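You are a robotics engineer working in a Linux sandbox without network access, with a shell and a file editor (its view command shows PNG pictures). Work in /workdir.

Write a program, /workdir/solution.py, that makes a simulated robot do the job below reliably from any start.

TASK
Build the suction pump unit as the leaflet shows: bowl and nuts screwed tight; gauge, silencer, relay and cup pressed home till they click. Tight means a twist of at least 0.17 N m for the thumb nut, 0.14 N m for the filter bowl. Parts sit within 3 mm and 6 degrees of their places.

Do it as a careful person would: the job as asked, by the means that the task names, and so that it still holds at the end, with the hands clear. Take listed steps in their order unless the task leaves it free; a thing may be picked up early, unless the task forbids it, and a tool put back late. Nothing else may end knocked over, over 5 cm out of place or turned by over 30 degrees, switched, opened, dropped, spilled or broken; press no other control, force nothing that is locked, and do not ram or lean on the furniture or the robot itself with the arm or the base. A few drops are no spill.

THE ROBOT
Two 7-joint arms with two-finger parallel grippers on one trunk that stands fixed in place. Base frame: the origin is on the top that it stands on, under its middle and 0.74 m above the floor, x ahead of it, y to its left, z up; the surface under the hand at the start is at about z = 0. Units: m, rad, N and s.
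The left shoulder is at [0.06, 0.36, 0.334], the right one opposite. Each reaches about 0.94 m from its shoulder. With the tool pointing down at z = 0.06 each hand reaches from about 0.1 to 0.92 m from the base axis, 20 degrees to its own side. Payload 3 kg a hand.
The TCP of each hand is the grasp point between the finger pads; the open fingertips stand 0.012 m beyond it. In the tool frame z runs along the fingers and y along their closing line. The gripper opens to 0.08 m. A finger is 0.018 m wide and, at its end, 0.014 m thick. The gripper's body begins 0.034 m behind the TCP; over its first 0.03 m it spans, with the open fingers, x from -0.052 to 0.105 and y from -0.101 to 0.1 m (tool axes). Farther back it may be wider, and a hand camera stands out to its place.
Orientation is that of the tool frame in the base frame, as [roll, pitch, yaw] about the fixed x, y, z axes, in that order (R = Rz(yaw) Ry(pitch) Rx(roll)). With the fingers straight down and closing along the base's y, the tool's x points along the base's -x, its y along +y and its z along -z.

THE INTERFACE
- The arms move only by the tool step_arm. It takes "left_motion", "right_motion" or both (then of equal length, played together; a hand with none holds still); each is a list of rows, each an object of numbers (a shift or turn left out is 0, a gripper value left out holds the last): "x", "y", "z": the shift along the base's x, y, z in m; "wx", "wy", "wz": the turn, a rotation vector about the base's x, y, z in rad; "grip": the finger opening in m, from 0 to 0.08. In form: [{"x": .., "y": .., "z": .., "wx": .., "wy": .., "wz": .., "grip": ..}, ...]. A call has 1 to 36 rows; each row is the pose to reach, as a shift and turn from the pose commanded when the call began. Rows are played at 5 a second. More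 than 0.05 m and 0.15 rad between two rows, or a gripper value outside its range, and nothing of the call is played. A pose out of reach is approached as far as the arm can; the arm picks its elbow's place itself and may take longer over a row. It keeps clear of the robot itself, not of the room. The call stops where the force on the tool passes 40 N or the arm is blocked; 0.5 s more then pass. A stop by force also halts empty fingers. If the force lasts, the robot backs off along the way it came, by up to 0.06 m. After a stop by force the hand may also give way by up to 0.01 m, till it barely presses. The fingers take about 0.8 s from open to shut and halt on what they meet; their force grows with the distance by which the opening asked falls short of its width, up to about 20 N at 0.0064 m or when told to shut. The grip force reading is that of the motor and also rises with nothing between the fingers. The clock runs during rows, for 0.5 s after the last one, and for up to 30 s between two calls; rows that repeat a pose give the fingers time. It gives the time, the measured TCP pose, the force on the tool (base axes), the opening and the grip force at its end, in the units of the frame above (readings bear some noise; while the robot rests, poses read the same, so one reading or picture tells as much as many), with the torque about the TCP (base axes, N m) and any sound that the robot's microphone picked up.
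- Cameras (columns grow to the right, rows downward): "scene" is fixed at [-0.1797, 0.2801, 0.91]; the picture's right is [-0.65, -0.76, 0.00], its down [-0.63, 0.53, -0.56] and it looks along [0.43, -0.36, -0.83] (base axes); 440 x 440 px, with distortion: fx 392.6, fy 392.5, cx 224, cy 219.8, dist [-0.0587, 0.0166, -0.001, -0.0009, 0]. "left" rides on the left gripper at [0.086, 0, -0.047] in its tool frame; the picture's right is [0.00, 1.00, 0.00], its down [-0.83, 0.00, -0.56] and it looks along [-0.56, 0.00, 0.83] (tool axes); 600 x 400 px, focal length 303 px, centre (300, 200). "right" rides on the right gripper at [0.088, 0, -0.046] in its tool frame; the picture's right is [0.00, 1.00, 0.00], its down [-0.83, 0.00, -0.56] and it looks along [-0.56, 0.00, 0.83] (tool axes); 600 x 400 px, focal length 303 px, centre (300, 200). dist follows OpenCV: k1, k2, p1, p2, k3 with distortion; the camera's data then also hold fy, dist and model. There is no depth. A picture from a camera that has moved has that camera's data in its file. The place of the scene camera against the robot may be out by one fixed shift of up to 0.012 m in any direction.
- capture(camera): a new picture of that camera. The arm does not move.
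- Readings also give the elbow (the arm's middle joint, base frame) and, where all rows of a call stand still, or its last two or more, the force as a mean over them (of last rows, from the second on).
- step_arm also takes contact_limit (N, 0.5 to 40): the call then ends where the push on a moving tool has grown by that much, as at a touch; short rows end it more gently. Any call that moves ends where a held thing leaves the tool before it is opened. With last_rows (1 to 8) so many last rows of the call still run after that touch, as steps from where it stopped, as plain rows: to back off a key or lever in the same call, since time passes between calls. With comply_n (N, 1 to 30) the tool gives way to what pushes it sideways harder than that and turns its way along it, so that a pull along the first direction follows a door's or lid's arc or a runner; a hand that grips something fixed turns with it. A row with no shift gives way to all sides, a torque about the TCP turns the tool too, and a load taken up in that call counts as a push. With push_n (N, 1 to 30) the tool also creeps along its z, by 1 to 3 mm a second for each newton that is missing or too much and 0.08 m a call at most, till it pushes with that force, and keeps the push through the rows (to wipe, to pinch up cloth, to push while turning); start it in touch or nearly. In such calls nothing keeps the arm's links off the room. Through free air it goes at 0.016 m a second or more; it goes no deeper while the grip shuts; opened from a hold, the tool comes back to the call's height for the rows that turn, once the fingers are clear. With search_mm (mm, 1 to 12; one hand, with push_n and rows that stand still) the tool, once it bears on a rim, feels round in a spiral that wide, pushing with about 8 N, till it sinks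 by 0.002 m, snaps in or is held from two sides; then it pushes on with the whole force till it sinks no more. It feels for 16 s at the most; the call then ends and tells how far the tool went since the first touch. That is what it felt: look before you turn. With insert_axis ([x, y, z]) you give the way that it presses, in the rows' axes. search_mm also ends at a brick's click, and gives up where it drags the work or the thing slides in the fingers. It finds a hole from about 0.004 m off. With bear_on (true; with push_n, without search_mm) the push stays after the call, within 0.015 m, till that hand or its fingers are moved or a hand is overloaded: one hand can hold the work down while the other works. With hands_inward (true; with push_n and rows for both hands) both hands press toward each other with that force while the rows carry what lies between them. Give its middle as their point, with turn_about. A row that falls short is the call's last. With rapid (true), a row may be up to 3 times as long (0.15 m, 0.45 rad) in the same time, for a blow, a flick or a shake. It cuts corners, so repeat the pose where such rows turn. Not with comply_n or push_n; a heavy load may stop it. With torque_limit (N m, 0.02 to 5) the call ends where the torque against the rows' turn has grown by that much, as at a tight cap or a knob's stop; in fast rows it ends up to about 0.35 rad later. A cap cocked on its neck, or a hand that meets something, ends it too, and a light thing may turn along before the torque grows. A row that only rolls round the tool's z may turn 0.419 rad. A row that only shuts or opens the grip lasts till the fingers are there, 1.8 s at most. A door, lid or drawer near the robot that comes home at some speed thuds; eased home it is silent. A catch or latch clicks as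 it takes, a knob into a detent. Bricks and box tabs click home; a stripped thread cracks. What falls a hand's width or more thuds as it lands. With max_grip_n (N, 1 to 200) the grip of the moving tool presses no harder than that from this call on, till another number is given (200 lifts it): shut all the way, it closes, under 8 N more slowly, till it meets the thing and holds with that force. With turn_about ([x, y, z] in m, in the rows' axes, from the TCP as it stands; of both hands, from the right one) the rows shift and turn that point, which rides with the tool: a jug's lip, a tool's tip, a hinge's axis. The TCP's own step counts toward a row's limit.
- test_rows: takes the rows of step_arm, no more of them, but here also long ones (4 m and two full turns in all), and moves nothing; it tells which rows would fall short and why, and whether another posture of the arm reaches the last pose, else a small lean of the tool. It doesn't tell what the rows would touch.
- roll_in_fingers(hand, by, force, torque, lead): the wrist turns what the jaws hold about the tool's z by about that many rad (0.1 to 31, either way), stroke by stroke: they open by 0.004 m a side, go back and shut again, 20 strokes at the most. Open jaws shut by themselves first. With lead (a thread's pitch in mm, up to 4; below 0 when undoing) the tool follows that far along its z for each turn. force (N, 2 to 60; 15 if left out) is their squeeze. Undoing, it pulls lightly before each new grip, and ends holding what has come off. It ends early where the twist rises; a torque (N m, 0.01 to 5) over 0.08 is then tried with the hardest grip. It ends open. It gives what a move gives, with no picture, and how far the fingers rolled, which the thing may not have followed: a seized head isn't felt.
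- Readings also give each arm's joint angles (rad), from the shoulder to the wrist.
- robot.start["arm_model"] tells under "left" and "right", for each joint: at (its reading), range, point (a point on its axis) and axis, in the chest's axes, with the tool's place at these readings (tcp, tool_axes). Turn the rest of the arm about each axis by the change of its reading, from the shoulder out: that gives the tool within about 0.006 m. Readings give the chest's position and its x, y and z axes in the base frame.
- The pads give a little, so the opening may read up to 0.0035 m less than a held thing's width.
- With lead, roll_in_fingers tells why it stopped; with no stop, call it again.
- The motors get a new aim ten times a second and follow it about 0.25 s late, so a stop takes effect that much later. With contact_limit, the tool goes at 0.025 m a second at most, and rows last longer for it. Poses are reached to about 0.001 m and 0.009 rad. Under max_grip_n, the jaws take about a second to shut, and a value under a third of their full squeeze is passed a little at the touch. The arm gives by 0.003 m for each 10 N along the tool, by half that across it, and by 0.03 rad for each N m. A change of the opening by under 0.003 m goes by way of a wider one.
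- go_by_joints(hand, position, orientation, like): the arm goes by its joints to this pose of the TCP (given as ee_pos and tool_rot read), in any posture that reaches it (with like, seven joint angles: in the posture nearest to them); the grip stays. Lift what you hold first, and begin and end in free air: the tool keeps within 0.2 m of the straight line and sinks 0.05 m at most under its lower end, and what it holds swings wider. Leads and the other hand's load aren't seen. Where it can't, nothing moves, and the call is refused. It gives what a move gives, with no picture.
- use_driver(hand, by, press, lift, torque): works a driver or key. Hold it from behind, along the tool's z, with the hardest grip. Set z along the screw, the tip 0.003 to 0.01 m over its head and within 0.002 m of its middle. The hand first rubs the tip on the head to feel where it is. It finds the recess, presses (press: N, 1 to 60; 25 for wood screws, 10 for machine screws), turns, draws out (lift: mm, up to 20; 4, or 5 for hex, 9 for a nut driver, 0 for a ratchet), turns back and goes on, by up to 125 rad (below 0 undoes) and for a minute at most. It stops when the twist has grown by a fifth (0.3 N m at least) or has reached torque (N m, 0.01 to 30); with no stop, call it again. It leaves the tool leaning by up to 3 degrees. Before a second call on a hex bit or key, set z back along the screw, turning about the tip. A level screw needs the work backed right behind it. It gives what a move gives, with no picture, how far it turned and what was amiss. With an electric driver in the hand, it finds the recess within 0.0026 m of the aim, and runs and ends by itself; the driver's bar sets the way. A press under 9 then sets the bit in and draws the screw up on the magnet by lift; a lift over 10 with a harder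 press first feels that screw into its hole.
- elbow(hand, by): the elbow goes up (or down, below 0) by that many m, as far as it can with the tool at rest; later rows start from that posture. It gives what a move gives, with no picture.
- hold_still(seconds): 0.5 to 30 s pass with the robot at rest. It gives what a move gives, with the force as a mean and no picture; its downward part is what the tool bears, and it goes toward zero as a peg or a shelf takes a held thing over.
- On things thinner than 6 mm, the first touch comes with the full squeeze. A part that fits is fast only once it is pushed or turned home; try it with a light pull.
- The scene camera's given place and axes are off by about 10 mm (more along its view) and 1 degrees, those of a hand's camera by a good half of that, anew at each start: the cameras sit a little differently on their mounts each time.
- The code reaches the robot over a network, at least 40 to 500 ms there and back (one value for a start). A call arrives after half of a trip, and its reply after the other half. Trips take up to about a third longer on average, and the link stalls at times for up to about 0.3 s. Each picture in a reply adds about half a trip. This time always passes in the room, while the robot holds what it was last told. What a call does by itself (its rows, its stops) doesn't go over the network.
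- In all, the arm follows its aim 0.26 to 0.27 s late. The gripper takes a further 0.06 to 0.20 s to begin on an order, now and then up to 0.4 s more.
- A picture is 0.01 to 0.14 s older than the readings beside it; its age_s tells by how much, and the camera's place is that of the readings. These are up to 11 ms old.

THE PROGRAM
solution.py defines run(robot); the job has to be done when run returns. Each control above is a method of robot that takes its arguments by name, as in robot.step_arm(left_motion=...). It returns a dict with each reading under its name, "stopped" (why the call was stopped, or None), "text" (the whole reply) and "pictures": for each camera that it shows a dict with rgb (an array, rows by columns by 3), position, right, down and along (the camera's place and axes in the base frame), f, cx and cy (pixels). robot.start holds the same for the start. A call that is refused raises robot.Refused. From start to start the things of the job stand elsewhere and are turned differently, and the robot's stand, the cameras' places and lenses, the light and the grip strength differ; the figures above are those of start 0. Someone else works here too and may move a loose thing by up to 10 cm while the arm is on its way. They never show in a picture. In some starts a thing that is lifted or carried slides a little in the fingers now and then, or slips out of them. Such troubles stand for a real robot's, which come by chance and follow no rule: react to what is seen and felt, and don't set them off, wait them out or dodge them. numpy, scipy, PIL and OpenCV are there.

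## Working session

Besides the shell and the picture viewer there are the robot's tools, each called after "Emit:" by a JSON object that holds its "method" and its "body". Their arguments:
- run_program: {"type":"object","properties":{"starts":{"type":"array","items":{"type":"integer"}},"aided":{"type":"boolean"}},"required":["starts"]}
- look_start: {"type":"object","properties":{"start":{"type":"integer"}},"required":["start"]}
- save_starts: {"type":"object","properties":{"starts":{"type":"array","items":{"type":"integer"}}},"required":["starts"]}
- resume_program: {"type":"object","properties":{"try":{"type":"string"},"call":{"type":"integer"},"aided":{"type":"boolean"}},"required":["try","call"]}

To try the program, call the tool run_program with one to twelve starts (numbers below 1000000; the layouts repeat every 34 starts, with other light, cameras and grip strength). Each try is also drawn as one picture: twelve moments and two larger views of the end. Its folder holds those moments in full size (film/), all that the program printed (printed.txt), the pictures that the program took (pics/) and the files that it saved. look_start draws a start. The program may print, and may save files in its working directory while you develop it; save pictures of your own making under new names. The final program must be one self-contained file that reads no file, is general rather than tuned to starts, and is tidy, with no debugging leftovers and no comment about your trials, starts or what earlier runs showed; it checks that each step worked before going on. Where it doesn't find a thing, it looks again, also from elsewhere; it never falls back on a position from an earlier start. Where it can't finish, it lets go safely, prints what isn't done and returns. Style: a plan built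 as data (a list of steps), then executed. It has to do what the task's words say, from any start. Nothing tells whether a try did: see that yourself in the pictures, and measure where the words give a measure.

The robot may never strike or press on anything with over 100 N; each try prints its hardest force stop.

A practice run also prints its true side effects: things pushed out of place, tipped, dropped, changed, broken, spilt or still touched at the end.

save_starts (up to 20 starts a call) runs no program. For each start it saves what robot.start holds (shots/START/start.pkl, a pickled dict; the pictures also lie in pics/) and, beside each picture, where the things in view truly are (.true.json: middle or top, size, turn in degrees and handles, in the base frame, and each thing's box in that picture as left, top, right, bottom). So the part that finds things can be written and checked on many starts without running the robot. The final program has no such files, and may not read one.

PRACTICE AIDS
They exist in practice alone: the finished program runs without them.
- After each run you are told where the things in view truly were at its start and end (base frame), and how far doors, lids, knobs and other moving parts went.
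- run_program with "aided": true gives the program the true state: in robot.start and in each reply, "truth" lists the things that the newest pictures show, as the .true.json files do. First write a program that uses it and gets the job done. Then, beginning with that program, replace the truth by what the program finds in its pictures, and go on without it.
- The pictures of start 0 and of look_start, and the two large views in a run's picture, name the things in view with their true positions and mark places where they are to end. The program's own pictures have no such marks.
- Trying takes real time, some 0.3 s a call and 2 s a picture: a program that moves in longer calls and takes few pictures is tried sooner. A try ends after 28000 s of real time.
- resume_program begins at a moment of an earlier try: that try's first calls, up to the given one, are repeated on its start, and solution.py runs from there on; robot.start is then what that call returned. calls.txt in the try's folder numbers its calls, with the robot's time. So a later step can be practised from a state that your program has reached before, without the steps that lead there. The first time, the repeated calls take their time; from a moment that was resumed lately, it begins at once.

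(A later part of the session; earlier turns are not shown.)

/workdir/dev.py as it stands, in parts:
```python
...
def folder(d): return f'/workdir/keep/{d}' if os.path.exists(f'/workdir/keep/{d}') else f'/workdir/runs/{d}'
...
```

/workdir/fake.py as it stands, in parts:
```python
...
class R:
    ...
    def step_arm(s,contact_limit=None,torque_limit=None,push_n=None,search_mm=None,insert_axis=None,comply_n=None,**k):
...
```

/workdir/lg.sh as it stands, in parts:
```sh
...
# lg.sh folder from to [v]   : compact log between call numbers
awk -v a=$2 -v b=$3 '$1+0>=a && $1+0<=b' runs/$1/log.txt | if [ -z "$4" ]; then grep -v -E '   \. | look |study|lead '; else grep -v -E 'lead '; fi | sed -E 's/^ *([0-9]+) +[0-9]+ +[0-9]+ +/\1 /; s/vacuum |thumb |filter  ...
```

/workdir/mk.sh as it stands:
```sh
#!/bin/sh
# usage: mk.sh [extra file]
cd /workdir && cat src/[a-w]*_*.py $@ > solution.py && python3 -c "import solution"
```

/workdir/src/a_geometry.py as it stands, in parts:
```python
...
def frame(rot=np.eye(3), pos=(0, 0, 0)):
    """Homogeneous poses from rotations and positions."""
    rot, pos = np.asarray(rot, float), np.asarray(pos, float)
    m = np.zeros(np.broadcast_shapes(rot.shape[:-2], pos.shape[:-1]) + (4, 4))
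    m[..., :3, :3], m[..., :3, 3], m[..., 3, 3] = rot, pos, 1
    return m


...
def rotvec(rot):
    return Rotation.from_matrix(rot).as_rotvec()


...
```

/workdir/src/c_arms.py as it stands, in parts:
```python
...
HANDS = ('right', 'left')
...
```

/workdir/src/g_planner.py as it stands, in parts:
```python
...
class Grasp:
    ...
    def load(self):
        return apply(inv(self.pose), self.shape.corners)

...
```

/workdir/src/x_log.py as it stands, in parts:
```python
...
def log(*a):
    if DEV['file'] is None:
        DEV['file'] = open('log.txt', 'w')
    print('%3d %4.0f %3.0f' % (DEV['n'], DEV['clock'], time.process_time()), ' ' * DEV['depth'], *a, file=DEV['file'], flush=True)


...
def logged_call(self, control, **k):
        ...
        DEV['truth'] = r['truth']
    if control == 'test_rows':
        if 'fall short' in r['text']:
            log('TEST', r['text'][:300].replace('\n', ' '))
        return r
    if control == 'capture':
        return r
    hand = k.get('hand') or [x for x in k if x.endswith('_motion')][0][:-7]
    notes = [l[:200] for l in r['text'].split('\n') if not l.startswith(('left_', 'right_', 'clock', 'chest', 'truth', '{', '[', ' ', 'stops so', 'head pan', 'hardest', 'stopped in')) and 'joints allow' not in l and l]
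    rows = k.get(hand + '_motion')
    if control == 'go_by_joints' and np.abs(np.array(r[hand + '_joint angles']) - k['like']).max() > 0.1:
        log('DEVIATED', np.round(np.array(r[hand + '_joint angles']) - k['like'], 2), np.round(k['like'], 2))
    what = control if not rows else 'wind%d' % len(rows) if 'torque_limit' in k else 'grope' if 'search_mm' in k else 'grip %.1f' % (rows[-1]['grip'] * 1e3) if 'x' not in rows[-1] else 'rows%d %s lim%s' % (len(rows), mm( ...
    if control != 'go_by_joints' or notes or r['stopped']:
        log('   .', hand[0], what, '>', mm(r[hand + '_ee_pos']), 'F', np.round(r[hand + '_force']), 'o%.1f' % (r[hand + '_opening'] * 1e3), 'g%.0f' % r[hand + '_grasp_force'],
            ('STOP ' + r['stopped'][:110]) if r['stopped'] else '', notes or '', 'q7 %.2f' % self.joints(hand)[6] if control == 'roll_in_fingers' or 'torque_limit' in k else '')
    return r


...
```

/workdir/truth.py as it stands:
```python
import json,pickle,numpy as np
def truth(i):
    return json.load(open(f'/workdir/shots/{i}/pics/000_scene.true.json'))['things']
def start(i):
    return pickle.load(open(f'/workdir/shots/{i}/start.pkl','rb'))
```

```bash
cd /workdir && for s in 145 148 151 137 140; do echo == $s; grep -E 'screwing|STOP|roll_in|SITS' runs/025_start$s/log.txt | awk '/screwing/{c++} c>=1&&c<=4' | grep -E 'screwing|wind|roll_in|SITS.*(nut|bowl)' | sed -E 's/^ *([0-9]+) +[0-9]+ +[0-9]+ +/\1 /; s/\(the readings.*q7/q7/; s/; the commanded.*q7/ q7/; s/stopped in //; s/<chassis.*//;s/roll_in_fingers/roll/' | cut -c1-230; done
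```

```text
== 145
194 screwing 0.0138 0.0307 = (l:g0/13.8/w31 t0 c1.8, 1.65)
219 . l wind11 > [341.7 -63.5 60.1] F [-1.  0. -0.] o30.9 g0 STOP row 9 (left hand): the force on the tool passed its limit at 40 N q7 0.91
222 . l roll > [342.9 -63.2 61.2] F [ 0. -0.  0.] o35.9 g0  ['fingers rolled: 1.641', 'strokes: 2'] q7 1.04
224 . l roll > [343.3 -63.0 60.3] F [-0.  1. -1.] o36.0 g0  ['fingers rolled: 1.641', 'strokes: 2'] q7 1.04
226 . l roll > [342.6 -63.6 60.7] F [ 0. -0.  0.] o34.8 g0  ['fingers rolled: 1.641', 'strokes: 2'] q7 1.03
228 . l roll > [342.5 -63.5 61.3] F [-0. -1. -0.] o35.0 g0  ['fingers rolled: 1.641', 'strokes: 2'] q7 1.02
230 . l roll > [342.6 -63.6 61.2] F [ 0. -1.  1.] o36.0 g0  ['fingers rolled: 1.641', 'strokes: 2'] q7 1.02
237 SITS at 50.2 <thumb nut [343 -64 57] t0 y33 err[-0.1 -0.6 -0.3]> 
237 screwing 0.0138 0.0307 = (l:g0/13.8/w31 t0 c1.8, 1.65)
263 . l wind11 > [341.8 -63.1 61.9] F [ 0. -1.  0.] o30.4 g0 STOP row 7 (left hand): the torque grew by the amount asked q7 0.96
266 . l roll > [341.8 -62.8 60.7] F [ 0.  0. -0.] o35.3 g0  ['fingers rolled: 1.641', 'strokes: 2'] q7 1.03
268 . l roll > [341.4 -63.2 60.8] F [-0.  1.  1.] o35.0 g0  ['fingers rolled: 1.641', 'strokes: 2'] q7 1.01
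270 . l roll > [341.7 -62.8 62.2] F [-0. -0. -0.] o34.8 g0  ['fingers rolled: 1.641', 'strokes: 3'] q7 0.99
272 . l roll > [343.1 -61.6 61.7] F [ 0. -1. -0.] o35.1 g0  ['fingers rolled: 1.641', 'strokes: 3'] q7 1.00
274 . l roll > [342.6 -62.0 62.2] F [0. 0. 0.] o35.0 g0  ['fingers rolled: 1.641', 'strokes: 2'] q7 1.00
281 SITS at 47.6 <thumb nut [343 -62 54] t0 y33 err[-0.1 -0.4 0.1]> 
281 screwing 0.0138 0.0307 = (l:g0/13.8/w31 t0 c1.8, 1.65)
289 . l wind11 > [342.3 -60.7 61.2] F [-1. -0.  0.] o22.7 g16 STOP row 3 (left hand): the torque grew by the amount asked q7 -0.17
292 . l roll > [342.6 -61.8 62.2] F [ 1.  1. -0.] o35.8 g0  ['fingers rolled: 1.641', 'strokes: 2'] q7 1.03
294 . l roll > [342.5 -62.0 60.7] F [-0.  0. -0.] o36.3 g0  ['fingers rolled: 1.641', 'strokes: 2'] q7 1.02
296 . l roll > [343.3 -61.1 61.5] F [ 0.  0. -0.] o35.9 g0  ['fingers rolled: 1.641', 'strokes: 2'] q7 1.02
298 . l roll > [342.7 -61.7 61.3] F [ 0. -0. -0.] o36.3 g0  ['fingers rolled: 1.641', 'strokes: 2'] q7 1.02
300 . l roll > [343.1 -61.4 61.3] F [ 0.  0. -0.] o36.0 g0  ['fingers rolled: 1.641', 'strokes: 2'] q7 1.01
307 SITS at 47.7 <thumb nut [343 -62 54] t0 y33 err[0.3 -1.0 0.2]> 
307 screwing 0.0138 0.0307 = (l:g0/13.8/w31 t0 c1.8, 1.65)
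315 . l wind11 > [344.4 -62.4 61.1] F [ 0. -1.  1.] o22.4 g17 STOP row 3 (left hand): the torque grew by the amount asked q7 -0.16
318 . l roll > [342.4 -61.7 61.8] F [ 0. -0.  0.] o36.2 g0  ['fingers rolled: 1.641', 'strokes: 2'] q7 1.02
320 . l roll > [342.1 -61.8 60.6] F [0. 0. 0.] o36.4 g0  ['fingers rolled: 1.641', 'strokes: 2'] q7 1.00
322 . l roll > [342.6 -61.6 61.7] F [-0.  0.  0.] o36.1 g0  ['fingers rolled: 1.641', 'strokes: 2'] q7 0.99
324 . l roll > [342.3 -61.5 60.7] F [-1.  0. -0.] o36.3 g0  ['fingers rolled: 1.641', 'strokes: 2'] q7 0.99
326 . l roll > [342.6 -61.3 61.7] F [ 0.  1. -1.] o36.2 g0  ['fingers rolled: 1.641', 'strokes: 2'] q7 1.00
335 SITS at 48.2 <thumb nut [343 -61 55] t0 y33 err[0.3 -0.5 0.7]> 
== 148
188 screwing 0.0138 0.0307 = (l:g0/13.8/w31 t0 c1.8, 1.65)
198 . l wind11 > [307.3 -129.3 60.3] F [-0. -0. -0.] o30.5 g0 STOP row 11 (left hand): the force on the tool passed its limit at 40 N q7 0.15
201 . l roll > [307.5 -129.7 60.7] F [0. 0. 0.] o37.6 g0  ['fingers rolled: 1.641', 'strokes: 2'] q7 1.02
203 . l roll > [307.5 -129.9 61.0] F [1. 1. 1.] o37.5 g0  ['fingers rolled: 1.641', 'strokes: 2'] q7 0.98
205 . l roll > [307.1 -130.2 60.7] F [-0. -0. -0.] o37.1 g0  ['fingers rolled: 1.641', 'strokes: 2'] q7 0.97
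207 . l roll > [306.8 -130.6 60.4] F [-1. -1. -0.] o36.0 g0  ['fingers rolled: 1.641', 'strokes: 2'] q7 0.96
209 . l roll > [307.5 -129.9 61.1] F [-1.  1.  0.] o35.3 g0  ['fingers rolled: 1.641', 'strokes: 2'] q7 0.96
216 SITS at 52.3 <thumb nut [308 -130 59] t0 y-91 err[-0.5 0.4 0.8]> 
216 screwing 0.0138 0.0307 = (l:g0/13.8/w31 t0 c1.8, 1.65)
224 . l wind11 > [307.7 -129.8 60.3] F [ 0.  0. -1.] o31.5 g0 STOP row 7 (left hand): the torque grew by the amount asked q7 1.07
227 . l roll > [307.9 -129.7 60.3] F [-0.  1.  0.] o36.0 g0  ['fingers rolled: 1.641', 'strokes: 2'] q7 1.02
229 . l roll > [307.1 -129.9 61.1] F [-1. -0.  0.] o36.0 g0  ['fingers rolled: 1.641', 'strokes: 2'] q7 0.98
231 . l roll > [308.0 -129.5 60.6] F [-0. -0.  0.] o34.7 g0  ['fingers rolled: 1.641', 'strokes: 2'] q7 0.98
233 . l roll > [307.4 -129.9 61.2] F [ 1. -1.  0.] o35.9 g0  ['fingers rolled: 1.641', 'strokes: 2'] q7 0.97
235 . l roll > [307.9 -129.9 60.6] F [0. 0. 0.] o35.6 g0  ['fingers rolled: 1.641', 'strokes: 2'] q7 0.97
242 SITS at 50.6 <thumb nut [307 -130 57] t0 y-91 err[-0.6 0.3 0.1]> 
242 screwing 0.0138 0.0307 = (l:g0/13.8/w31 t0 c1.8, 1.65)
250 . l wind11 > [307.0 -130.4 60.1] F [-0.  0.  0.] o31.1 g0 STOP row 10 (left hand): the force on the tool passed its limit at 40 N q7 0.72
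253 . l roll > [307.4 -129.7 60.3] F [-0. -1.  1.] o36.2 g0  ['fingers rolled: 1.641', 'strokes: 2'] q7 1.02
255 . l roll > [307.8 -129.7 61.0] F [ 1. -0. -0.] o36.0 g0  ['fingers rolled: 1.641', 'strokes: 2'] q7 0.98
257 . l roll > [308.0 -129.3 61.7] F [-0. -1.  0.] o35.8 g0  ['fingers rolled: 1.641', 'strokes: 2'] q7 0.98
259 . l roll > [307.8 -129.7 61.1] F [1. 0. 0.] o36.2 g0  ['fingers rolled: 1.641', 'strokes: 2'] q7 0.97
261 . l roll > [307.4 -129.9 61.0] F [-1. -1.  0.] o36.3 g0  ['fingers rolled: 1.641', 'strokes: 2'] q7 0.96
268 SITS at 49.5 <thumb nut [308 -129 56] t0 y-91 err[-0.2 0.5 1.0]> 
268 screwing 0.0138 0.0307 = (l:g0/13.8/w31 t0 c1.8, 1.65)
284 . l wind11 > [307.5 -129.7 61.3] F [-0.  1.  2.] o22.2 g12 STOP row 6 (left hand): the torque grew by the amount asked q7 0.74
287 . l roll > [305.1 -130.1 61.2] F [ 0. -0.  1.] o37.2 g0  ['fingers rolled: 1.641', 'strokes: 2'] q7 0.99
289 . l roll > [307.3 -128.8 61.4] F [ 0. -0. -1.] o36.2 g0  ['fingers rolled: 1.641', 'strokes: 2'] q7 0.96
291 . l roll > [307.4 -128.9 62.1] F [-0.  1. -0.] o36.3 g0  ['fingers rolled: 1.641', 'strokes: 2'] q7 0.96
293 . l roll > [306.5 -129.9 62.0] F [-0.  0.  0.] o36.5 g0  ['fingers rolled: 1.641', 'strokes: 2'] q7 0.95
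295 . l roll > [307.4 -129.3 60.9] F [-0.  1. -0.] o36.4 g0  ['fingers rolled: 1.641', 'strokes: 2'] q7 0.96
302 SITS at 47.9 <thumb nut [308 -129 54] t0 y-91 err[-0.0 -0.1 0.4]> 
== 151
245 screwing 0.0138 0.0307 = (r:g0/13.8/w31 t0 c3.4, 1.65)
302 . r wind11 > [352.5 -469.3 61.3] F [ 0. -0.  0.] o22.0 g13 STOP row 4 (right hand): the torque grew by the amount asked q7 -0.49
305 . r roll > [352.0 -469.4 61.2] F [-0. -1.  0.] o37.3 g0  ['fingers rolled: 1.641', 'strokes: 2'] q7 0.85
307 . r roll > [351.9 -469.3 60.9] F [0. 1. 0.] o37.4 g0  ['fingers rolled: 1.641', 'strokes: 2'] q7 0.95
309 . r roll > [352.7 -469.7 61.2] F [-0. -1. -0.] o36.5 g0 STOP the twist at the wrist rose to the torque asked for ['fingers rolled: 1.012', 'strokes: 2', 'stopped: the twist at the wrist rose to the torque asked for'] q7 -0.07
315 SITS at 48.2 <thumb nut [352 -469 55] t0 y-75 err[0.3 -0.3 0.7]> 
345 SITS at 54.1 <thumb nut [352 -569 61] t0 y-30 err[-0.5 -0.3 0.6]> 
345 screwing 0.0138 0.0307 = (r:g0/13.8/w31 t0 c2.2, 1.65)
399 . r wind11 > [352.4 -568.7 61.2] F [ 0. -0.  0.] o22.6 g15 STOP row 4 (right hand): the torque grew by the amount asked q7 0.46
402 . r roll > [352.6 -569.8 60.1] F [ 1. -0.  0.] o36.8 g0  ['fingers rolled: 1.641', 'strokes: 2'] q7 0.85
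404 . r roll > [352.8 -569.3 61.9] F [ 1.  0. -0.] o36.3 g0  ['fingers rolled: 1.641', 'strokes: 2'] q7 1.48
406 . r roll > [352.2 -568.2 61.8] F [ 1.  0. -1.] o36.2 g0  ['fingers rolled: 1.641', 'strokes: 2'] q7 1.48
408 . r roll > [353.1 -569.1 61.7] F [ 0.  0. -0.] o36.3 g0  ['fingers rolled: 1.641', 'strokes: 2'] q7 1.47
410 . r roll > [352.9 -569.0 61.3] F [-0. -0. -0.] o36.3 g0  ['fingers rolled: 1.641', 'strokes: 2'] q7 1.46
415 SITS at 48.3 <thumb nut [353 -569 55] t0 y-30 err[-0.1 -0.4 0.8]> 
415 screwing 0.0138 0.0307 = (r:g0/13.8/w31 t0 c2.1, 1.65)
421 . r wind11 > [353.1 -569.6 62.3] F [-0.  1.  0.] o22.8 g20 STOP row 3 (right hand): the torque grew by the amount asked q7 0.10
424 . r roll > [353.0 -568.9 61.0] F [-0.  0.  0.] o36.2 g0  ['fingers rolled: 1.641', 'strokes: 2'] q7 1.48
426 . r roll > [352.8 -569.1 61.5] F [ 1. -1.  0.] o36.1 g0  ['fingers rolled: 1.641', 'strokes: 2'] q7 1.48
428 . r roll > [352.8 -569.0 61.7] F [-0.  0.  0.] o36.1 g0  ['fingers rolled: 1.641', 'strokes: 2'] q7 1.47
430 . r roll > [352.9 -569.3 61.1] F [-1. -0.  0.] o36.2 g0  ['fingers rolled: 1.641', 'strokes: 2'] q7 1.47
432 . r roll > [353.2 -569.0 61.0] F [ 0. -0.  0.] o35.7 g0  ['fingers rolled: 1.641', 'strokes: 2'] q7 1.47
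437 SITS at 47.8 <thumb nut [353 -569 54] t0 y-30 err[-0.1 -0.3 0.3]> 
437 screwing 0.0138 0.0307 = (r:g0/13.8/w31 t0 c2.1, 1.65)
443 . r wind11 > [352.8 -569.2 60.9] F [0. 0. 0.] o22.4 g15 STOP row 3 (right hand): the torque grew by the amount asked q7 0.08
446 . r roll > [353.3 -568.8 61.4] F [-1.  1.  0.] o36.0 g0  ['fingers rolled: 1.641', 'strokes: 2'] q7 1.49
448 . r roll > [351.7 -569.9 61.6] F [ 0. -0. -0.] o35.9 g0  ['fingers rolled: 1.641', 'strokes: 2'] q7 1.48
450 . r roll > [353.0 -569.2 61.2] F [ 1. -0.  0.] o35.9 g0  ['fingers rolled: 1.641', 'strokes: 2'] q7 1.46
452 . r roll > [352.9 -569.2 61.2] F [ 1. -0.  0.] o36.1 g0  ['fingers rolled: 1.641', 'strokes: 2'] q7 1.46
454 . r roll > [352.8 -569.2 61.0] F [-0.  0.  0.] o35.8 g0  ['fingers rolled: 1.641', 'strokes: 2'] q7 1.46
459 SITS at 48.1 <thumb nut [353 -569 55] t0 y-30 err[0.1 -0.2 0.6]> 
== 137
179 screwing 0.0138 0.0307 = (l:g0/13.8/w31 t0 c2.1, 1.65)
220 . l wind11 > [168.3 -162.1 60.1] F [-0. -0.  0.] o22.2 g13 STOP row 3 (left hand): the torque grew by the amount asked q7 0.51
223 . l roll > [168.1 -161.4 61.3] F [ 1. -0.  0.] o36.1 g0  ['fingers rolled: 1.641', 'strokes: 2'] q7 1.78
225 . l roll > [167.2 -160.8 62.3] F [ 0. -0.  0.] o35.1 g0  ['fingers rolled: 1.641', 'strokes: 2'] q7 1.72
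227 . l roll > [167.5 -160.8 60.7] F [ 0. -0.  1.] o35.0 g0  ['fingers rolled: 1.641', 'strokes: 2'] q7 1.70
229 . l roll > [167.6 -160.7 61.0] F [-0.  0. -0.] o35.0 g0  ['fingers rolled: 1.641', 'strokes: 2'] q7 1.69
231 . l roll > [167.5 -160.2 61.0] F [-1. -0. -1.] o35.3 g0  ['fingers rolled: 1.641', 'strokes: 2'] q7 1.68
238 SITS at 48.7 <thumb nut [169 -162 55] t0 y-67 err[0.3 -0.7 0.2]> 
238 screwing 0.0138 0.0307 = (l:g0/13.8/w31 t0 c2.1, 1.65)
250 . l wind11 > [167.3 -160.9 60.5] F [ 0. -1. -1.] o30.7 g0 STOP row 7 (left hand): the torque grew by the amount asked q7 1.76
253 . l roll > [168.6 -160.8 60.6] F [ 0. -1. -1.] o34.6 g0  ['fingers rolled: 1.641', 'strokes: 3'] q7 1.84
255 . l roll > [167.5 -160.3 61.4] F [ 0.  0. -0.] o35.1 g0  ['fingers rolled: 1.641', 'strokes: 3'] q7 1.69
257 . l roll > [167.2 -159.8 62.1] F [-1. -0. -0.] o35.9 g0  ['fingers rolled: 1.641', 'strokes: 2'] q7 1.68
259 . l roll > [167.7 -159.4 61.5] F [-0.  0.  0.] o35.8 g0  ['fingers rolled: 1.641', 'strokes: 2'] q7 1.68
261 . l roll > [165.6 -158.8 61.0] F [ 0. -1.  0.] o35.8 g0  ['fingers rolled: 1.641', 'strokes: 2'] q7 1.67
269 SITS at 48.1 <thumb nut [169 -161 55] t0 y-67 err[0.7 -1.0 0.6]> 
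269 screwing 0.0138 0.0307 = (l:g0/13.8/w31 t0 c2.1, 1.65)
277 . l wind11 > [167.1 -161.7 59.9] F [2. 3. 2.] o22.2 g19 STOP row 3 (left hand): the torque grew by the amount asked q7 0.59
280 . l roll > [166.6 -159.5 60.3] F [1. 0. 0.] o36.2 g0  ['fingers rolled: 1.641', 'strokes: 2'] q7 1.75
282 . l roll > [168.2 -159.2 61.9] F [ 0. -0. -0.] o36.4 g0  ['fingers rolled: 1.641', 'strokes: 2'] q7 1.71
284 . l roll > [166.0 -158.2 61.4] F [-0. -0.  0.] o36.6 g0  ['fingers rolled: 1.641', 'strokes: 2'] q7 1.69
286 . l roll > [164.2 -157.4 61.4] F [-0.  0.  0.] o36.4 g0  ['fingers rolled: 1.641', 'strokes: 2'] q7 1.68
288 . l roll > [164.4 -157.1 62.8] F [-0.  0.  0.] o36.4 g0  ['fingers rolled: 1.641', 'strokes: 2'] q7 1.68
296 SITS at 47.9 <thumb nut [168 -159 54] t0 y-67 err[-0.5 0.0 0.4]> 
296 screwing 0.0138 0.0307 = (l:g0/13.8/w31 t0 c2.0, 1.65)
304 . l wind11 > [167.7 -158.8 61.0] F [-2. -0. -0.] o22.5 g16 STOP row 4 (left hand): the torque grew by the amount asked q7 0.67
307 . l roll > [167.6 -158.7 61.1] F [-1.  0.  0.] o36.8 g0  ['fingers rolled: 1.641', 'strokes: 3'] q7 1.72
309 . l roll > [167.0 -158.1 61.0] F [-1.  1.  1.] o36.9 g0  ['fingers rolled: 1.641', 'strokes: 2'] q7 1.70
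311 . l roll > [167.8 -158.5 61.7] F [-0. -0. -0.] o36.8 g0  ['fingers rolled: 1.641', 'strokes: 2'] q7 1.70
313 . l roll > [167.4 -158.1 61.3] F [ 0. -0. -0.] o36.4 g0  ['fingers rolled: 1.641', 'strokes: 2'] q7 1.69
315 . l roll > [167.7 -157.8 60.4] F [-1. -0. -0.] o37.1 g0  ['fingers rolled: 1.641', 'strokes: 3'] q7 1.68
323 SITS at 48.1 <thumb nut [167 -158 55] t0 y-68 err[-0.6 -0.2 0.6]> 
== 140
200 screwing 0.0138 0.0307 = (l:g0/13.8/w31 t0 c1.8, 1.65)
238 . l wind11 > [362.3 -20.7 60.2] F [-0.  1. -0.] o30.9 g0 STOP row 10 (left hand): the force on the tool passed its limit at 40 N q7 0.82
241 . l roll > [361.2 -20.1 60.8] F [1. 0. 0.] o36.0 g0  ['fingers rolled: 1.641', 'strokes: 2'] q7 1.30
243 . l roll > [360.5 -21.0 60.6] F [-0. -0.  1.] o35.9 g0  ['fingers rolled: 1.641', 'strokes: 2'] q7 1.26
245 . l roll > [361.2 -20.2 60.8] F [0. 0. 0.] o36.0 g0  ['fingers rolled: 1.641', 'strokes: 2'] q7 1.23
247 . l roll > [361.5 -20.0 61.2] F [-0. -0.  1.] o35.9 g0  ['fingers rolled: 1.641', 'strokes: 2'] q7 1.23
249 . l roll > [361.1 -20.3 61.0] F [-1.  0. -0.] o35.9 g0  ['fingers rolled: 1.641', 'strokes: 2'] q7 1.22
256 SITS at 48.9 <thumb nut [362 -20 55] t0 y24 err[0.0 -0.3 0.4]> 
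256 screwing 0.0138 0.0307 = (l:g0/13.8/w31 t0 c1.8, 1.65)
268 . l wind11 > [361.4 -19.9 61.5] F [ 0.  0. -1.] o30.9 g0 STOP row 7 (left hand): the torque grew by the amount asked q7 1.24
271 . l roll > [361.7 -19.6 61.8] F [0. 0. 0.] o34.9 g0  ['fingers rolled: 1.641', 'strokes: 2'] q7 1.28
273 . l roll > [361.8 -19.2 62.2] F [-2. -0.  1.] o35.9 g0  ['fingers rolled: 1.641', 'strokes: 3'] q7 1.22
275 . l roll > [360.2 -19.9 61.4] F [-1. -1. -1.] o36.0 g0  ['fingers rolled: 1.641', 'strokes: 3'] q7 1.22
277 . l roll > [361.4 -20.6 60.9] F [ 0. -0.  0.] o36.0 g0  ['fingers rolled: 1.641', 'strokes: 2'] q7 1.22
279 . l roll > [361.7 -19.0 61.4] F [ 0. -0.  0.] o36.3 g0  ['fingers rolled: 1.641', 'strokes: 3'] q7 1.20
286 SITS at 47.9 <thumb nut [362 -20 54] t0 y24 err[0.0 -0.7 0.4]> 
286 screwing 0.0138 0.0307 = (l:g0/13.8/w31 t0 c1.8, 1.65)
294 . l wind11 > [362.2 -19.9 62.2] F [-0. -0.  0.] o22.1 g19 STOP row 3 (left hand): the torque grew by the amount asked q7 0.12
297 . l roll > [360.8 -19.7 61.1] F [ 1.  0. -0.] o37.1 g0  ['fingers rolled: 1.641', 'strokes: 2'] q7 1.29
299 . l roll > [361.6 -18.6 61.1] F [-0. -1.  1.] o37.2 g0  ['fingers rolled: 1.641', 'strokes: 3'] q7 1.22
301 . l roll > [361.1 -18.7 61.1] F [ 1.  1. -1.] o36.6 g0  ['fingers rolled: 1.641', 'strokes: 3'] q7 1.29
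303 . l roll > [361.4 -19.3 61.2] F [ 0. -0.  0.] o37.1 g0  ['fingers rolled: 1.641', 'strokes: 2'] q7 1.23
305 . l roll > [361.6 -18.8 61.0] F [ 0. -0. -1.] o36.8 g0 STOP the twist at the wrist rose to the torque asked for ['fingers rolled: 1.082', 'strokes: 4', 'stopped: the twist at the wrist rose to the torque asked for'] q7 0.73
312 SITS at 47.9 <thumb nut [362 -19 54] t0 y24 err[0.0 -1.0 0.4]> 
370 SITS at 53.5 <thumb nut [351 -118 60] t0 y24 err[-0.4 0.2 -0.0]> 
370 screwing 0.0138 0.0307 = (l:g0/13.8/w31 t0 c1.8, 1.65)
418 . l wind11 > [351.3 -116.8 60.1] F [0. 2. 1.] o22.2 g20 STOP row 6 (left hand): the torque grew by the amount asked q7 0.66
421 . l roll > [350.9 -117.4 60.8] F [ 1. -2.  0.] o37.7 g0  ['fingers rolled: 1.641', 'strokes: 2'] q7 0.95
423 . l roll > [350.8 -118.0 60.8] F [-0. -0.  0.] o37.2 g0  ['fingers rolled: 1.641', 'strokes: 2'] q7 0.91
425 . l roll > [351.0 -117.8 61.1] F [-1.  0. -1.] o35.3 g0  ['fingers rolled: 1.641', 'strokes: 2'] q7 0.91
427 . l roll > [352.2 -115.9 61.7] F [ 1. -1. -0.] o37.0 g0  ['fingers rolled: 1.641', 'strokes: 2'] q7 0.90
429 . l roll > [351.5 -116.5 61.9] F [-0.  0. -0.] o36.0 g0  ['fingers rolled: 1.641', 'strokes: 2'] q7 0.90
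436 SITS at 47.9 <thumb nut [351 -117 54] t0 y24 err[0.4 -0.5 0.4]> 
```

```bash
cd /workdir && grep -h 'passed its limit' runs/025_*/log.txt | cut -c1-200; ls runs/025_start138
```

```text
643 2156  46       . l wind11 > [261.4 -138.9 60.7] F [ 1. -0. -0.] o22.4 g16 STOP stopped in row 1 (left hand): the force on the tool passed its limit at 40 N (the readings are from after the   q7 0.
226  480  30       . l wind11 > [359.5 -20.8 60.1] F [-1.  0.  1.] o30.9 g0 STOP stopped in row 10 (left hand): the force on the tool passed its limit at 40 N (the readings are from after the  q7 0.65
228  455  37       . l wind11 > [363.0 -262.8 60.1] F [1. 0. 1.] o30.7 g0 STOP stopped in row 11 (left hand): the force on the tool passed its limit at 40 N (the readings are from after the  q7 0.11
238  446  33       . l wind11 > [362.3 -20.7 60.2] F [-0.  1. -0.] o30.9 g0 STOP stopped in row 10 (left hand): the force on the tool passed its limit at 40 N (the readings are from after the  q7 0.82
219  443  31       . l wind11 > [341.7 -63.5 60.1] F [-1.  0. -0.] o30.9 g0 STOP stopped in row 9 (left hand): the force on the tool passed its limit at 40 N (the readings are from after the   q7 0.91
198  424  38       . l wind11 > [307.3 -129.3 60.3] F [-0. -0. -0.] o30.5 g0 STOP stopped in row 11 (left hand): the force on the tool passed its limit at 40 N (the readings are from after the  q7 0.1
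250  602  40       . l wind11 > [307.0 -130.4 60.1] F [-0.  0.  0.] o31.1 g0 STOP stopped in row 10 (left hand): the force on the tool passed its limit at 40 N (the readings are from after the  q7 0.7
215  413  32       . l wind11 > [353.2 -69.7 60.3] F [ 0.  1. -0.] o31.3 g0 STOP stopped in row 11 (left hand): the force on the tool passed its limit at 40 N (the readings are from after the  q7 0.48
221  416  30       . l wind11 > [352.8 -70.5 60.1] F [0. 0. 1.] o30.9 g0 STOP stopped in row 10 (left hand): the force on the tool passed its limit at 40 N (the readings are from after the  q7 0.86
calls.txt
film
film.png
log.txt
pics
printed.txt
shots.pkl
solution.py
states.pkl
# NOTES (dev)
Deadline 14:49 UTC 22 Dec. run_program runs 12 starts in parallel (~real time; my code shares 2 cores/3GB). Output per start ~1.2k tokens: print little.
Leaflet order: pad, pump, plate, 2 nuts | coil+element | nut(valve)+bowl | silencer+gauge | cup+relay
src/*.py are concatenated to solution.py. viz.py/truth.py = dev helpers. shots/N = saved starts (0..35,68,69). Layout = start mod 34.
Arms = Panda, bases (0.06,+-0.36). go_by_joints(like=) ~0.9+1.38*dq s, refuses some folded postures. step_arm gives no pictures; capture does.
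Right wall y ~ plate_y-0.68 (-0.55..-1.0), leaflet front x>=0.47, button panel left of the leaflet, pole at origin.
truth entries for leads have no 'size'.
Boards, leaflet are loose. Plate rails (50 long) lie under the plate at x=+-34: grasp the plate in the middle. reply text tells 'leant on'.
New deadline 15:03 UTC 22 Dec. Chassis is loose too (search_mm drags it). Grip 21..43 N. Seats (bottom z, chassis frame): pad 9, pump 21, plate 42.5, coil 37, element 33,
valve nut touch 72.5 -> tight 66.5 (37 rad), bowl touch 31 -> 25 (19 rad), silencer 15 ('heard: snap', low force). search_mm=4 slid silencer off fitting. push_n=28 slides fingers.
```

```bash
cd /workdir && cat > t80.py <<'EOF'
from dev import *
for s in (138,145,148,149,151,153,136,137,139,140):
    d=f'025_start{s}';L=open(folder(d)+'/log.txt').read()
    g=[int(x) for x in re.findall(r'grip 0\.0 .*? g(\d+)',L)]
    print(s,'grip',g[:6],end=' ')
    out=[]
    for sh in load(folder(d)+'/shots.pkl'):
        o=tuple(sorted((round(t['centre'][1],2),round(t['centre'][2]*1e3),round(t['yaw'])) for t in sh['truth'] if t['name']=='thumb nut' and 'centre' in t and .05<t['centre'][2]<.08))
        if o and (not out or out[-1][1]!=o): out.append((sh['n'],o))
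    print(' '.join(f"{n}:"+'/'.join(f'{z},{y}' for _,z,y in o) for n,o in out[:16]))
EOF
python3 t80.py; grep -h -i 'roll' keep/017*/calls.txt | cut -c1-260 | head -8; grep -h -i 'roll' keep/017*/log.txt keep/017*/printed.txt 2>/dev/null | cut -c1-300 | head -12
```

```text
138 grip [39, 40, 40, 40] 185:60,88 240:55,79 272:54,64 298:54,61 324:54,65 376:54,60 402:54,66 428:54,58
145 grip [35, 35, 35, 35, 35, 35] 192:60,100 233:57,-114 277:54,66 303:54,63 329:54,61 407:60,12/54,61 481:54,-9/54,61 507:54,-11/54,61 626:79,-178/54,-11/54,61 672:73,166/54,-11/54,61 698:73,161/54,-11/54,61 724:73,157/54,-12/54,60 748:73,154/54,-12/54,60 780:73,153/54,-12/54,60 812:73,153/54,-13/54,59
148 grip [23, 23, 23, 23, 23, 23] 184:60,-38 212:58,20 238:57,-164 264:55,17 298:54,-59 324:54,-61 350:54,-63 374:54,-65 405:60,155/54,-65 473:54,133/54,-65 616:79,96/54,133/54,-65 807:73,79/54,133/54,-66 837:73,78/54,133/54,-66 867:73,76/54,132/54,-66 897:73,75/54,132/54,-66 957:73,74/54,132/54,-66
149 grip [36, 36, 37, 36] 176:60,-160 229:55,-162 255:54,157 281:54,154 307:54,152 333:54,150 359:54,149 385:54,148 411:54,147
151 grip [40, 40, 40, 40, 40, 40] 239:60,171 312:54,152 343:60,-151/54,152 413:54,167/54,152 435:54,165/54,152 457:54,163/54,152 479:54,162/54,152 501:54,160/54,152 619:79,137/54,160/54,152 671:73,111/54,159/54,152 710:73,110/54,159/54,152
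153 grip [41, 42, 42, 41, 42] 205:60,-108 235:58,153 291:54,-143 317:54,-145 343:54,-146 369:54,-148 395:54,-149 421:54,-150 447:54,-151
136 grip [45, 45, 45, 44, 45, 45] 391:60,165 461:54,149 487:54,138 539:54,149 565:54,139 617:54,148 643:54,140
137 grip [43, 43, 43, 43, 43] 174:60,-31 234:55,-139 264:54,-51 291:54,-55 318:54,-59 345:54,-61 370:54,-62 403:54,-62/60,158 475:54,-61/54,140 501:54,-61/54,137 527:54,-61/54,135 553:54,-61/54,133 579:54,-61/54,131 605:54,-61/54,130 631:54,-61/54,129 657:54,-61/54,128
139 grip [21, 21, 21, 21] 202:60,109 242:57,14 290:54,88 316:54,85 342:54,83 368:54,82 394:54,81 446:54,80
140 grip [37, 36, 37, 37, 29, 37] 198:60,-149 252:55,102 282:54,-171 308:54,179 368:60,47/54,179 432:54,39/54,179 458:54,32/54,179 484:54,30/54,179 510:54,28/54,179 536:54,27/54,179 562:54,26/54,179 588:54,25/54,180
153 396.7 s roll_in_fingers
154 456.7 s roll_in_fingers
155 495.0 s roll_in_fingers
191 634.7 s roll_in_fingers
192 696.5 s roll_in_fingers
193 744.4 s roll_in_fingers
212 457.9 s roll_in_fingers
213 518.3 s roll_in_fingers
153  397  23       . l roll_in_fingers > [358.0 -21.3 70.3] F [ 0. -1. -0.] o34.7 g0  ['fingers rolled: 19.548', 'strokes: 7'] q7 3.31
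154  457  23       . l roll_in_fingers > [354.9 -18.8 68.6] F [-0.  0.  0.] o34.8 g0  ['fingers rolled: 15.708', 'strokes: 6'] q7 3.29
155  495  23       . l roll_in_fingers > [354.7 -18.9 70.4] F [ 0. -0.  0.] o34.4 g0 STOP the twist at the wrist rose to the torque asked for ['fingers rolled: 5.376', 'strokes: 4', 'stopped: the twist at the wrist rose to the torque asked for'] q7 2.57
191  635  26       . l roll_in_fingers > [358.2 -119.0 67.7] F [0. 0. 1.] o36.7 g0  ['fingers rolled: 19.722', 'strokes: 7'] q7 3.40
192  696  26       . l roll_in_fingers > [358.3 -118.8 67.6] F [-1. -1. -1.] o34.6 g0  ['fingers rolled: 15.708', 'strokes: 6'] q7 3.40
193  744  26       . l roll_in_fingers > [357.6 -118.9 68.7] F [ 0. -1. -1.] o34.5 g0 STOP the twist at the wrist rose to the torque asked for ['fingers rolled: 7.453', 'strokes: 5', 'stopped: the twist at the wrist rose to the torque asked for'] q7 1.71
212  458  27       . r roll_in_fingers > [342.6 -63.7 67.2] F [-0. -0.  0.] o37.0 g0  ['fingers rolled: 19.024', 'strokes: 7'] q7 2.07
213  518  27       . r roll_in_fingers > [342.9 -62.9 63.9] F [-0. -0.  0.] o34.9 g0  ['fingers rolled: 15.708', 'strokes: 6'] q7 2.06
214  553  27       . r roll_in_fingers > [342.6 -63.4 63.0] F [ 0.  0. -0.] o34.5 g0 STOP the twist at the wrist rose to the torque asked for ['fingers rolled: 4.782', 'strokes: 4', 'stopped: the twist at the wrist rose to the torque asked for'] q7 -0.09
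251  683  29       . l roll_in_fingers > [347.7 -162.9 69.1] F [-0. -0.  1.] o37.1 g0  ['fingers rolled: 19.722', 'strokes: 7'] q7 3.36
252  745  29       . l roll_in_fingers > [347.5 -162.9 68.8] F [ 0.  0. -2.] o36.5 g0  ['fingers rolled: 15.708', 'strokes: 6'] q7 3.36
253  812  29       . l roll_in_fingers > [347.6 -164.0 70.5] F [0. 0. 0.] o34.8 g0  ['fingers rolled: 15.708', 'strokes: 6'] q7 3.37
```

```bash
cd /workdir && for s in 139 136; do grep -A2 -E 'wind11.*STOP' runs/025_start$s/log.txt | cut -c1-150 | head -8; done
cat > src/x_exp8.py <<'EOF'


def run(robot):
    np.set_printoptions(precision=3, suppress=True, linewidth=200)
    R = robot.start
    hand = min(HANDS, key=lambda h: R[h + '_ee_pos'][2])
    def pose(r): return frame(Rotation.from_euler('xyz', r[hand + '_tool_rot']).as_matrix(), r[hand + '_ee_pos'])
    P0 = pose(R)
    def yaw(r): return round(float(rotvec(P0[:3, :3].T @ pose(r)[:3, :3])[2]), 3)
    def tell(tag, r):
        print(tag, 'roll', yaw(r), 'T', np.round(r[hand + '_wrist_torque'], 3), 'F', np.round(r[hand + '_force'], 1), 'o%.1f g%.0f' % (r[hand + '_opening'] * 1e3, r[hand + '_grasp_force']), (r['stopped'] or '')[:70], r.get('heard') or '')
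    def look():
        r = robot.capture(camera=hand)
        print('   truth', [(t['name'][:6], np.round(np.array(t['centre']) * 1e3), t['yaw']) for t in r.get('truth', []) if 'centre' in t and (t['name'] == 'pump chassis' or t['name'] == 'thumb nut' and t['centre'][2] > .05)])
    def back(r):
        p = pose(r)
        way = np.r_[P0[:3, 3] + [0, 0, 0.0012] - p[:3, 3], rotvec(P0[:3, :3] @ p[:3, :3].T)]
        return robot.step_arm(**{hand + '_motion': [dict(zip(('x', 'y', 'z', 'wx', 'wy', 'wz'), (way * k / 10).tolist())) for k in range(1, 11)]})
    back(R)
    tell('rest', robot.hold_still(seconds=1))
    look()
    for T, pace in ((0.15, 0.04), (0.2, 0.04), (0.25, 0.04), (0.3, 0.04), (0.4, 0.04), (0.6, 0.04), (0.25, 0.1)):
        r = robot.step_arm(**{hand + '_motion': [{'grip': 0.0}]})
        tell('grip', r)
        r = robot.step_arm(**{hand + '_motion': [{'wz': -pace * k} for k in range(1, int(1.0 / pace))]}, torque_limit=T)
        tell('T=%.2f' % T, r)
        tell('  hold', robot.hold_still(seconds=1))
        back(robot.step_arm(**{hand + '_motion': [{'grip': 0.0307}]}))
        look()
EOF
./mk.sh src/x_exp8.py
```

```text
228  455  37       . l wind11 > [363.0 -262.8 60.1] F [1. 0. 1.] o30.7 g0 STOP stopped in row 11 (left hand): the force on the tool passed its limit a
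229  456  37       . l grip 30.7 > [362.9 -262.8 60.2] F [0. 0. 1.] o31.1 g0   
230  457  37       . l rows4 [-0.6 -2.5 1.0] lim- > [363.5 -265.6 60.9] F [-1. -2.  0.] o31.1 g0   
--
276  582  37       . l wind11 > [362.7 -264.5 60.3] F [-1. -2.  0.] o22.1 g10 STOP stopped in row 3 (left hand): the torque grew by the amount asked; 
277  582  37       . l grip 30.7 > [362.7 -264.5 60.2] F [-1. -1.  0.] o30.8 g0   
278  584  37       . l rows2 [-0.2 -1.2 1.0] lim- > [361.9 -266.0 61.6] F [ 0. -1.  1.] o30.8 g0   
--
447  975  83       . l wind11 > [295.3 -23.2 61.1] F [-1. -0.  1.] o30.9 g0 STOP stopped in row 7 (left hand): the torque grew by the amount asked; th
448  976  83       . l grip 30.7 > [295.4 -23.2 61.2] F [ 0. -0.  0.] o30.9 g0   
449  980  83       . l rows13 [1.1 -0.1 0.0] lim- > [296.8 -23.6 61.0] F [-0.  0.  0.] o30.9 g0   
--
473 1083  84       . l wind11 > [296.1 -22.5 61.6] F [ 0. -1. -0.] o21.9 g22 STOP stopped in row 4 (left hand): the torque grew by the amount asked; t
474 1084  84       . l grip 30.7 > [296.0 -22.5 61.5] F [0. 0. 0.] o30.8 g0   
475 1086  84       . l rows3 [-0.1 -0.5 -0.3] lim- > [295.8 -22.7 61.4] F [ 0. -0.  0.] o30.8 g0   
--
```

Emit:
{"method": "resume_program", "body": {"try": "025_start139", "call": 278, "aided": true}}

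```text
start 139: the program ran to its end; ended at 648 s after 45 calls; force stops 2, the hardest at 40 N; side effects: none; picture: runs/026_start139/film.png
truly, at the start (base frame, m): pump chassis middle [0.314, -0.363, 0.041], turned -94.0 degrees; rubber pad middle [0.121, -0.181, 0.006], turned -126.0 degrees; vacuum pump middle [0.097, -0.222, 0.03], turned 109.0 degrees; clamp plate middle [0.43, -0.12, 0.023], turned -90.0 degrees; filter element middle [0.519, -0.664, 0.015], turned -97.0 degrees; valve coil middle [0.4, -0.712, 0.015], turned -57.0 degrees; thumb nut middle [0.433, -0.012, 0.01], turned 92.0 degrees; thumb nut middle [0.105, -0.057, 0.007], turned 12.0 degrees; thumb nut middle [0.329, -0.028, 0.015], turned -155.0 degrees; vacuum gauge middle [0.163, -0.507, 0.021], turned -41.0 degrees; bronze silencer middle [0.47, -0.333, 0.022], turned -58.0 degrees; relay middle [0.312, 0.027, 0.016], turned 121.0 degrees; suction cup middle [0.131, -0.691, 0.014], turned 169.0 degrees; leaflet middle [0.64, -0.308, 0.154], turned -96.0 degrees; small parts board middle [0.335, -0.595, 0.014], turned -90.0 degrees; large parts board middle [0.345, -0.12, 0.01], turned -90.0 degrees
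truly, at the end (base frame, m): pump chassis middle [0.314, -0.362, 0.041], turned -94.0 degrees; rubber pad middle [0.359, -0.316, 0.015], turned -94.0 degrees; vacuum pump middle [0.36, -0.316, 0.051], turned 176.0 degrees; clamp plate middle [0.36, -0.316, 0.045], turned -94.0 degrees; filter element middle [0.519, -0.664, 0.015], turned -97.0 degrees; valve coil middle [0.4, -0.712, 0.015], turned -57.0 degrees; thumb nut middle [0.363, -0.265, 0.054], turned 82.0 degrees; vacuum gauge middle [0.163, -0.507, 0.021], turned -41.0 degrees; bronze silencer middle [0.47, -0.333, 0.022], turned -58.0 degrees; suction cup middle [0.131, -0.691, 0.014], turned 169.0 degrees; large parts board middle [0.345, -0.12, 0.01], turned -90.0 degrees; leaflet middle [0.64, -0.308, 0.154], turned -96.0 degrees; small parts board middle [0.335, -0.595, 0.014], turned -90.0 degrees; red plug middle [0.41, 0.074, 0.008], turned -90.0 degrees; red plug middle [0.41, 0.146, 0.008], turned -90.0 degrees
 g21  
T=0.15 roll 0.183 T [ 0.06 -0.02 -0.16] F [0.3 1.  0.4] o21.9 g21 stopped in row 6 (left hand): the torque grew by the amount asked; the 
  hold roll 0.18 T [-0.01  0.09  0.  ] F [0.5 1.1 0.3] o21.9 g21  
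   truth [('pump c', array([ 314., -362.,   41.]), -94.0), ('thumb ', array([ 362., -265.,   54.]), 93.0)]
grip roll 0.004 T [-0.05  0.01 -0.04] F [-2.8  4.  -0.5] o22.8 g21  
T=0.20 roll 0.18 T [ 0.07 -0.07 -0.1 ] F [ 0.8 -0.2  0.6] o21.9 g21 stopped in row 6 (left hand): the torque grew by the amount asked; the 
  hold roll 0.176 T [-0.04 -0.06 -0.04] F [-0.6 -0.9 -0.6] o21.9 g21  
   truth [('pump c', array([ 314., -362.,   41.]), -94.0), ('thumb ', array([ 363., -265.,   54.]), 93.0)]
grip roll 0.002 T [ 0.01  0.05 -0.01] F [-2.2  4.3  0.9] o22.5 g21  
T=0.25 roll 0.191 T [-0.03 -0.02 -0.09] F [ 0.5 -0.2  0. ] o21.9 g21 stopped in row 7 (left hand): the torque grew by the amount asked; the 
  hold roll 0.187 T [ 0.05 -0.03 -0.04] F [0.8 1.2 1.3] o21.9 g21  
   truth [('pump c', array([ 314., -362.,   41.]), -94.0), ('thumb ', array([ 363., -265.,   54.]), 93.0)]
grip roll 0.0 T [-0.05 -0.04 -0.04] F [-2.7  3.1  1. ] o22.7 g21  
T=0.30 roll 0.244 T [-0.15 -0.04 -0.13] F [-1.3 -0.8  0.3] o22.0 g21 stopped in row 7 (left hand): the torque grew by the amount asked; the 
  hold roll 0.243 T [-0.09 -0.1  -0.09] F [-0.5 -2.   0. ] o22.0 g21  
   truth [('pump c', array([ 314., -362.,   41.]), -94.0), ('thumb ', array([ 363., -265.,   54.]), 90.0)]
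grip roll 0.002 T [ 0.11  0.08 -0.05] F [-1.7  2.6  1.5] o23.0 g21  
T=0.40 roll 0.964 T [-0.01  0.    0.  ] F [-1.8  2.9  0.9] o22.3 g21  
  hold roll 0.964 T [ 0.14  0.03 -0.07] F [-0.8  3.7  1.6] o22.3 g21  
   truth [('pump c', array([ 314., -362.,   41.]), -94.0), ('thumb ', array([ 363., -265.,   54.]), 86.0)]
grip roll -0.002 T [0.04 0.05 0.03] F [ 0.7 -1.5  0.2] o23.4 g20  
T=0.60 roll 0.953 T [-0.12 -0.01 -0.01] F [-0.2 -1.2  1.5] o22.6 g21  
  hold roll 0.955 T [ 0.1   0.   -0.12] F [-1.   1.8  0.4] o22.6 g21  
   truth [('pump c', array([ 314., -362.,   41.]), -94.0), ('thumb ', array([ 363., -265.,   54.]), 82.0)]
grip roll -0.001 T [-0.02 -0.02 -0.07] F [-1.8  2.4  1.6] o23.2 g21  
T=0.25 roll 0.433 T [-0.06  0.02  0.08] F [-0.1 -1.3 -0.1] o21.8 g21 stopped in row 6 (left hand): the torque grew by the amount asked; the 
  hold roll 0.433 T [-0.12  0.    0.14] F [ 0.3 -1.5  0.2] o21.9 g21  
   truth [('pump c', array([ 314., -362.,   41.]), -94.0), ('thumb ', array([ 363., -265.,   54.]), 82.0)]
```

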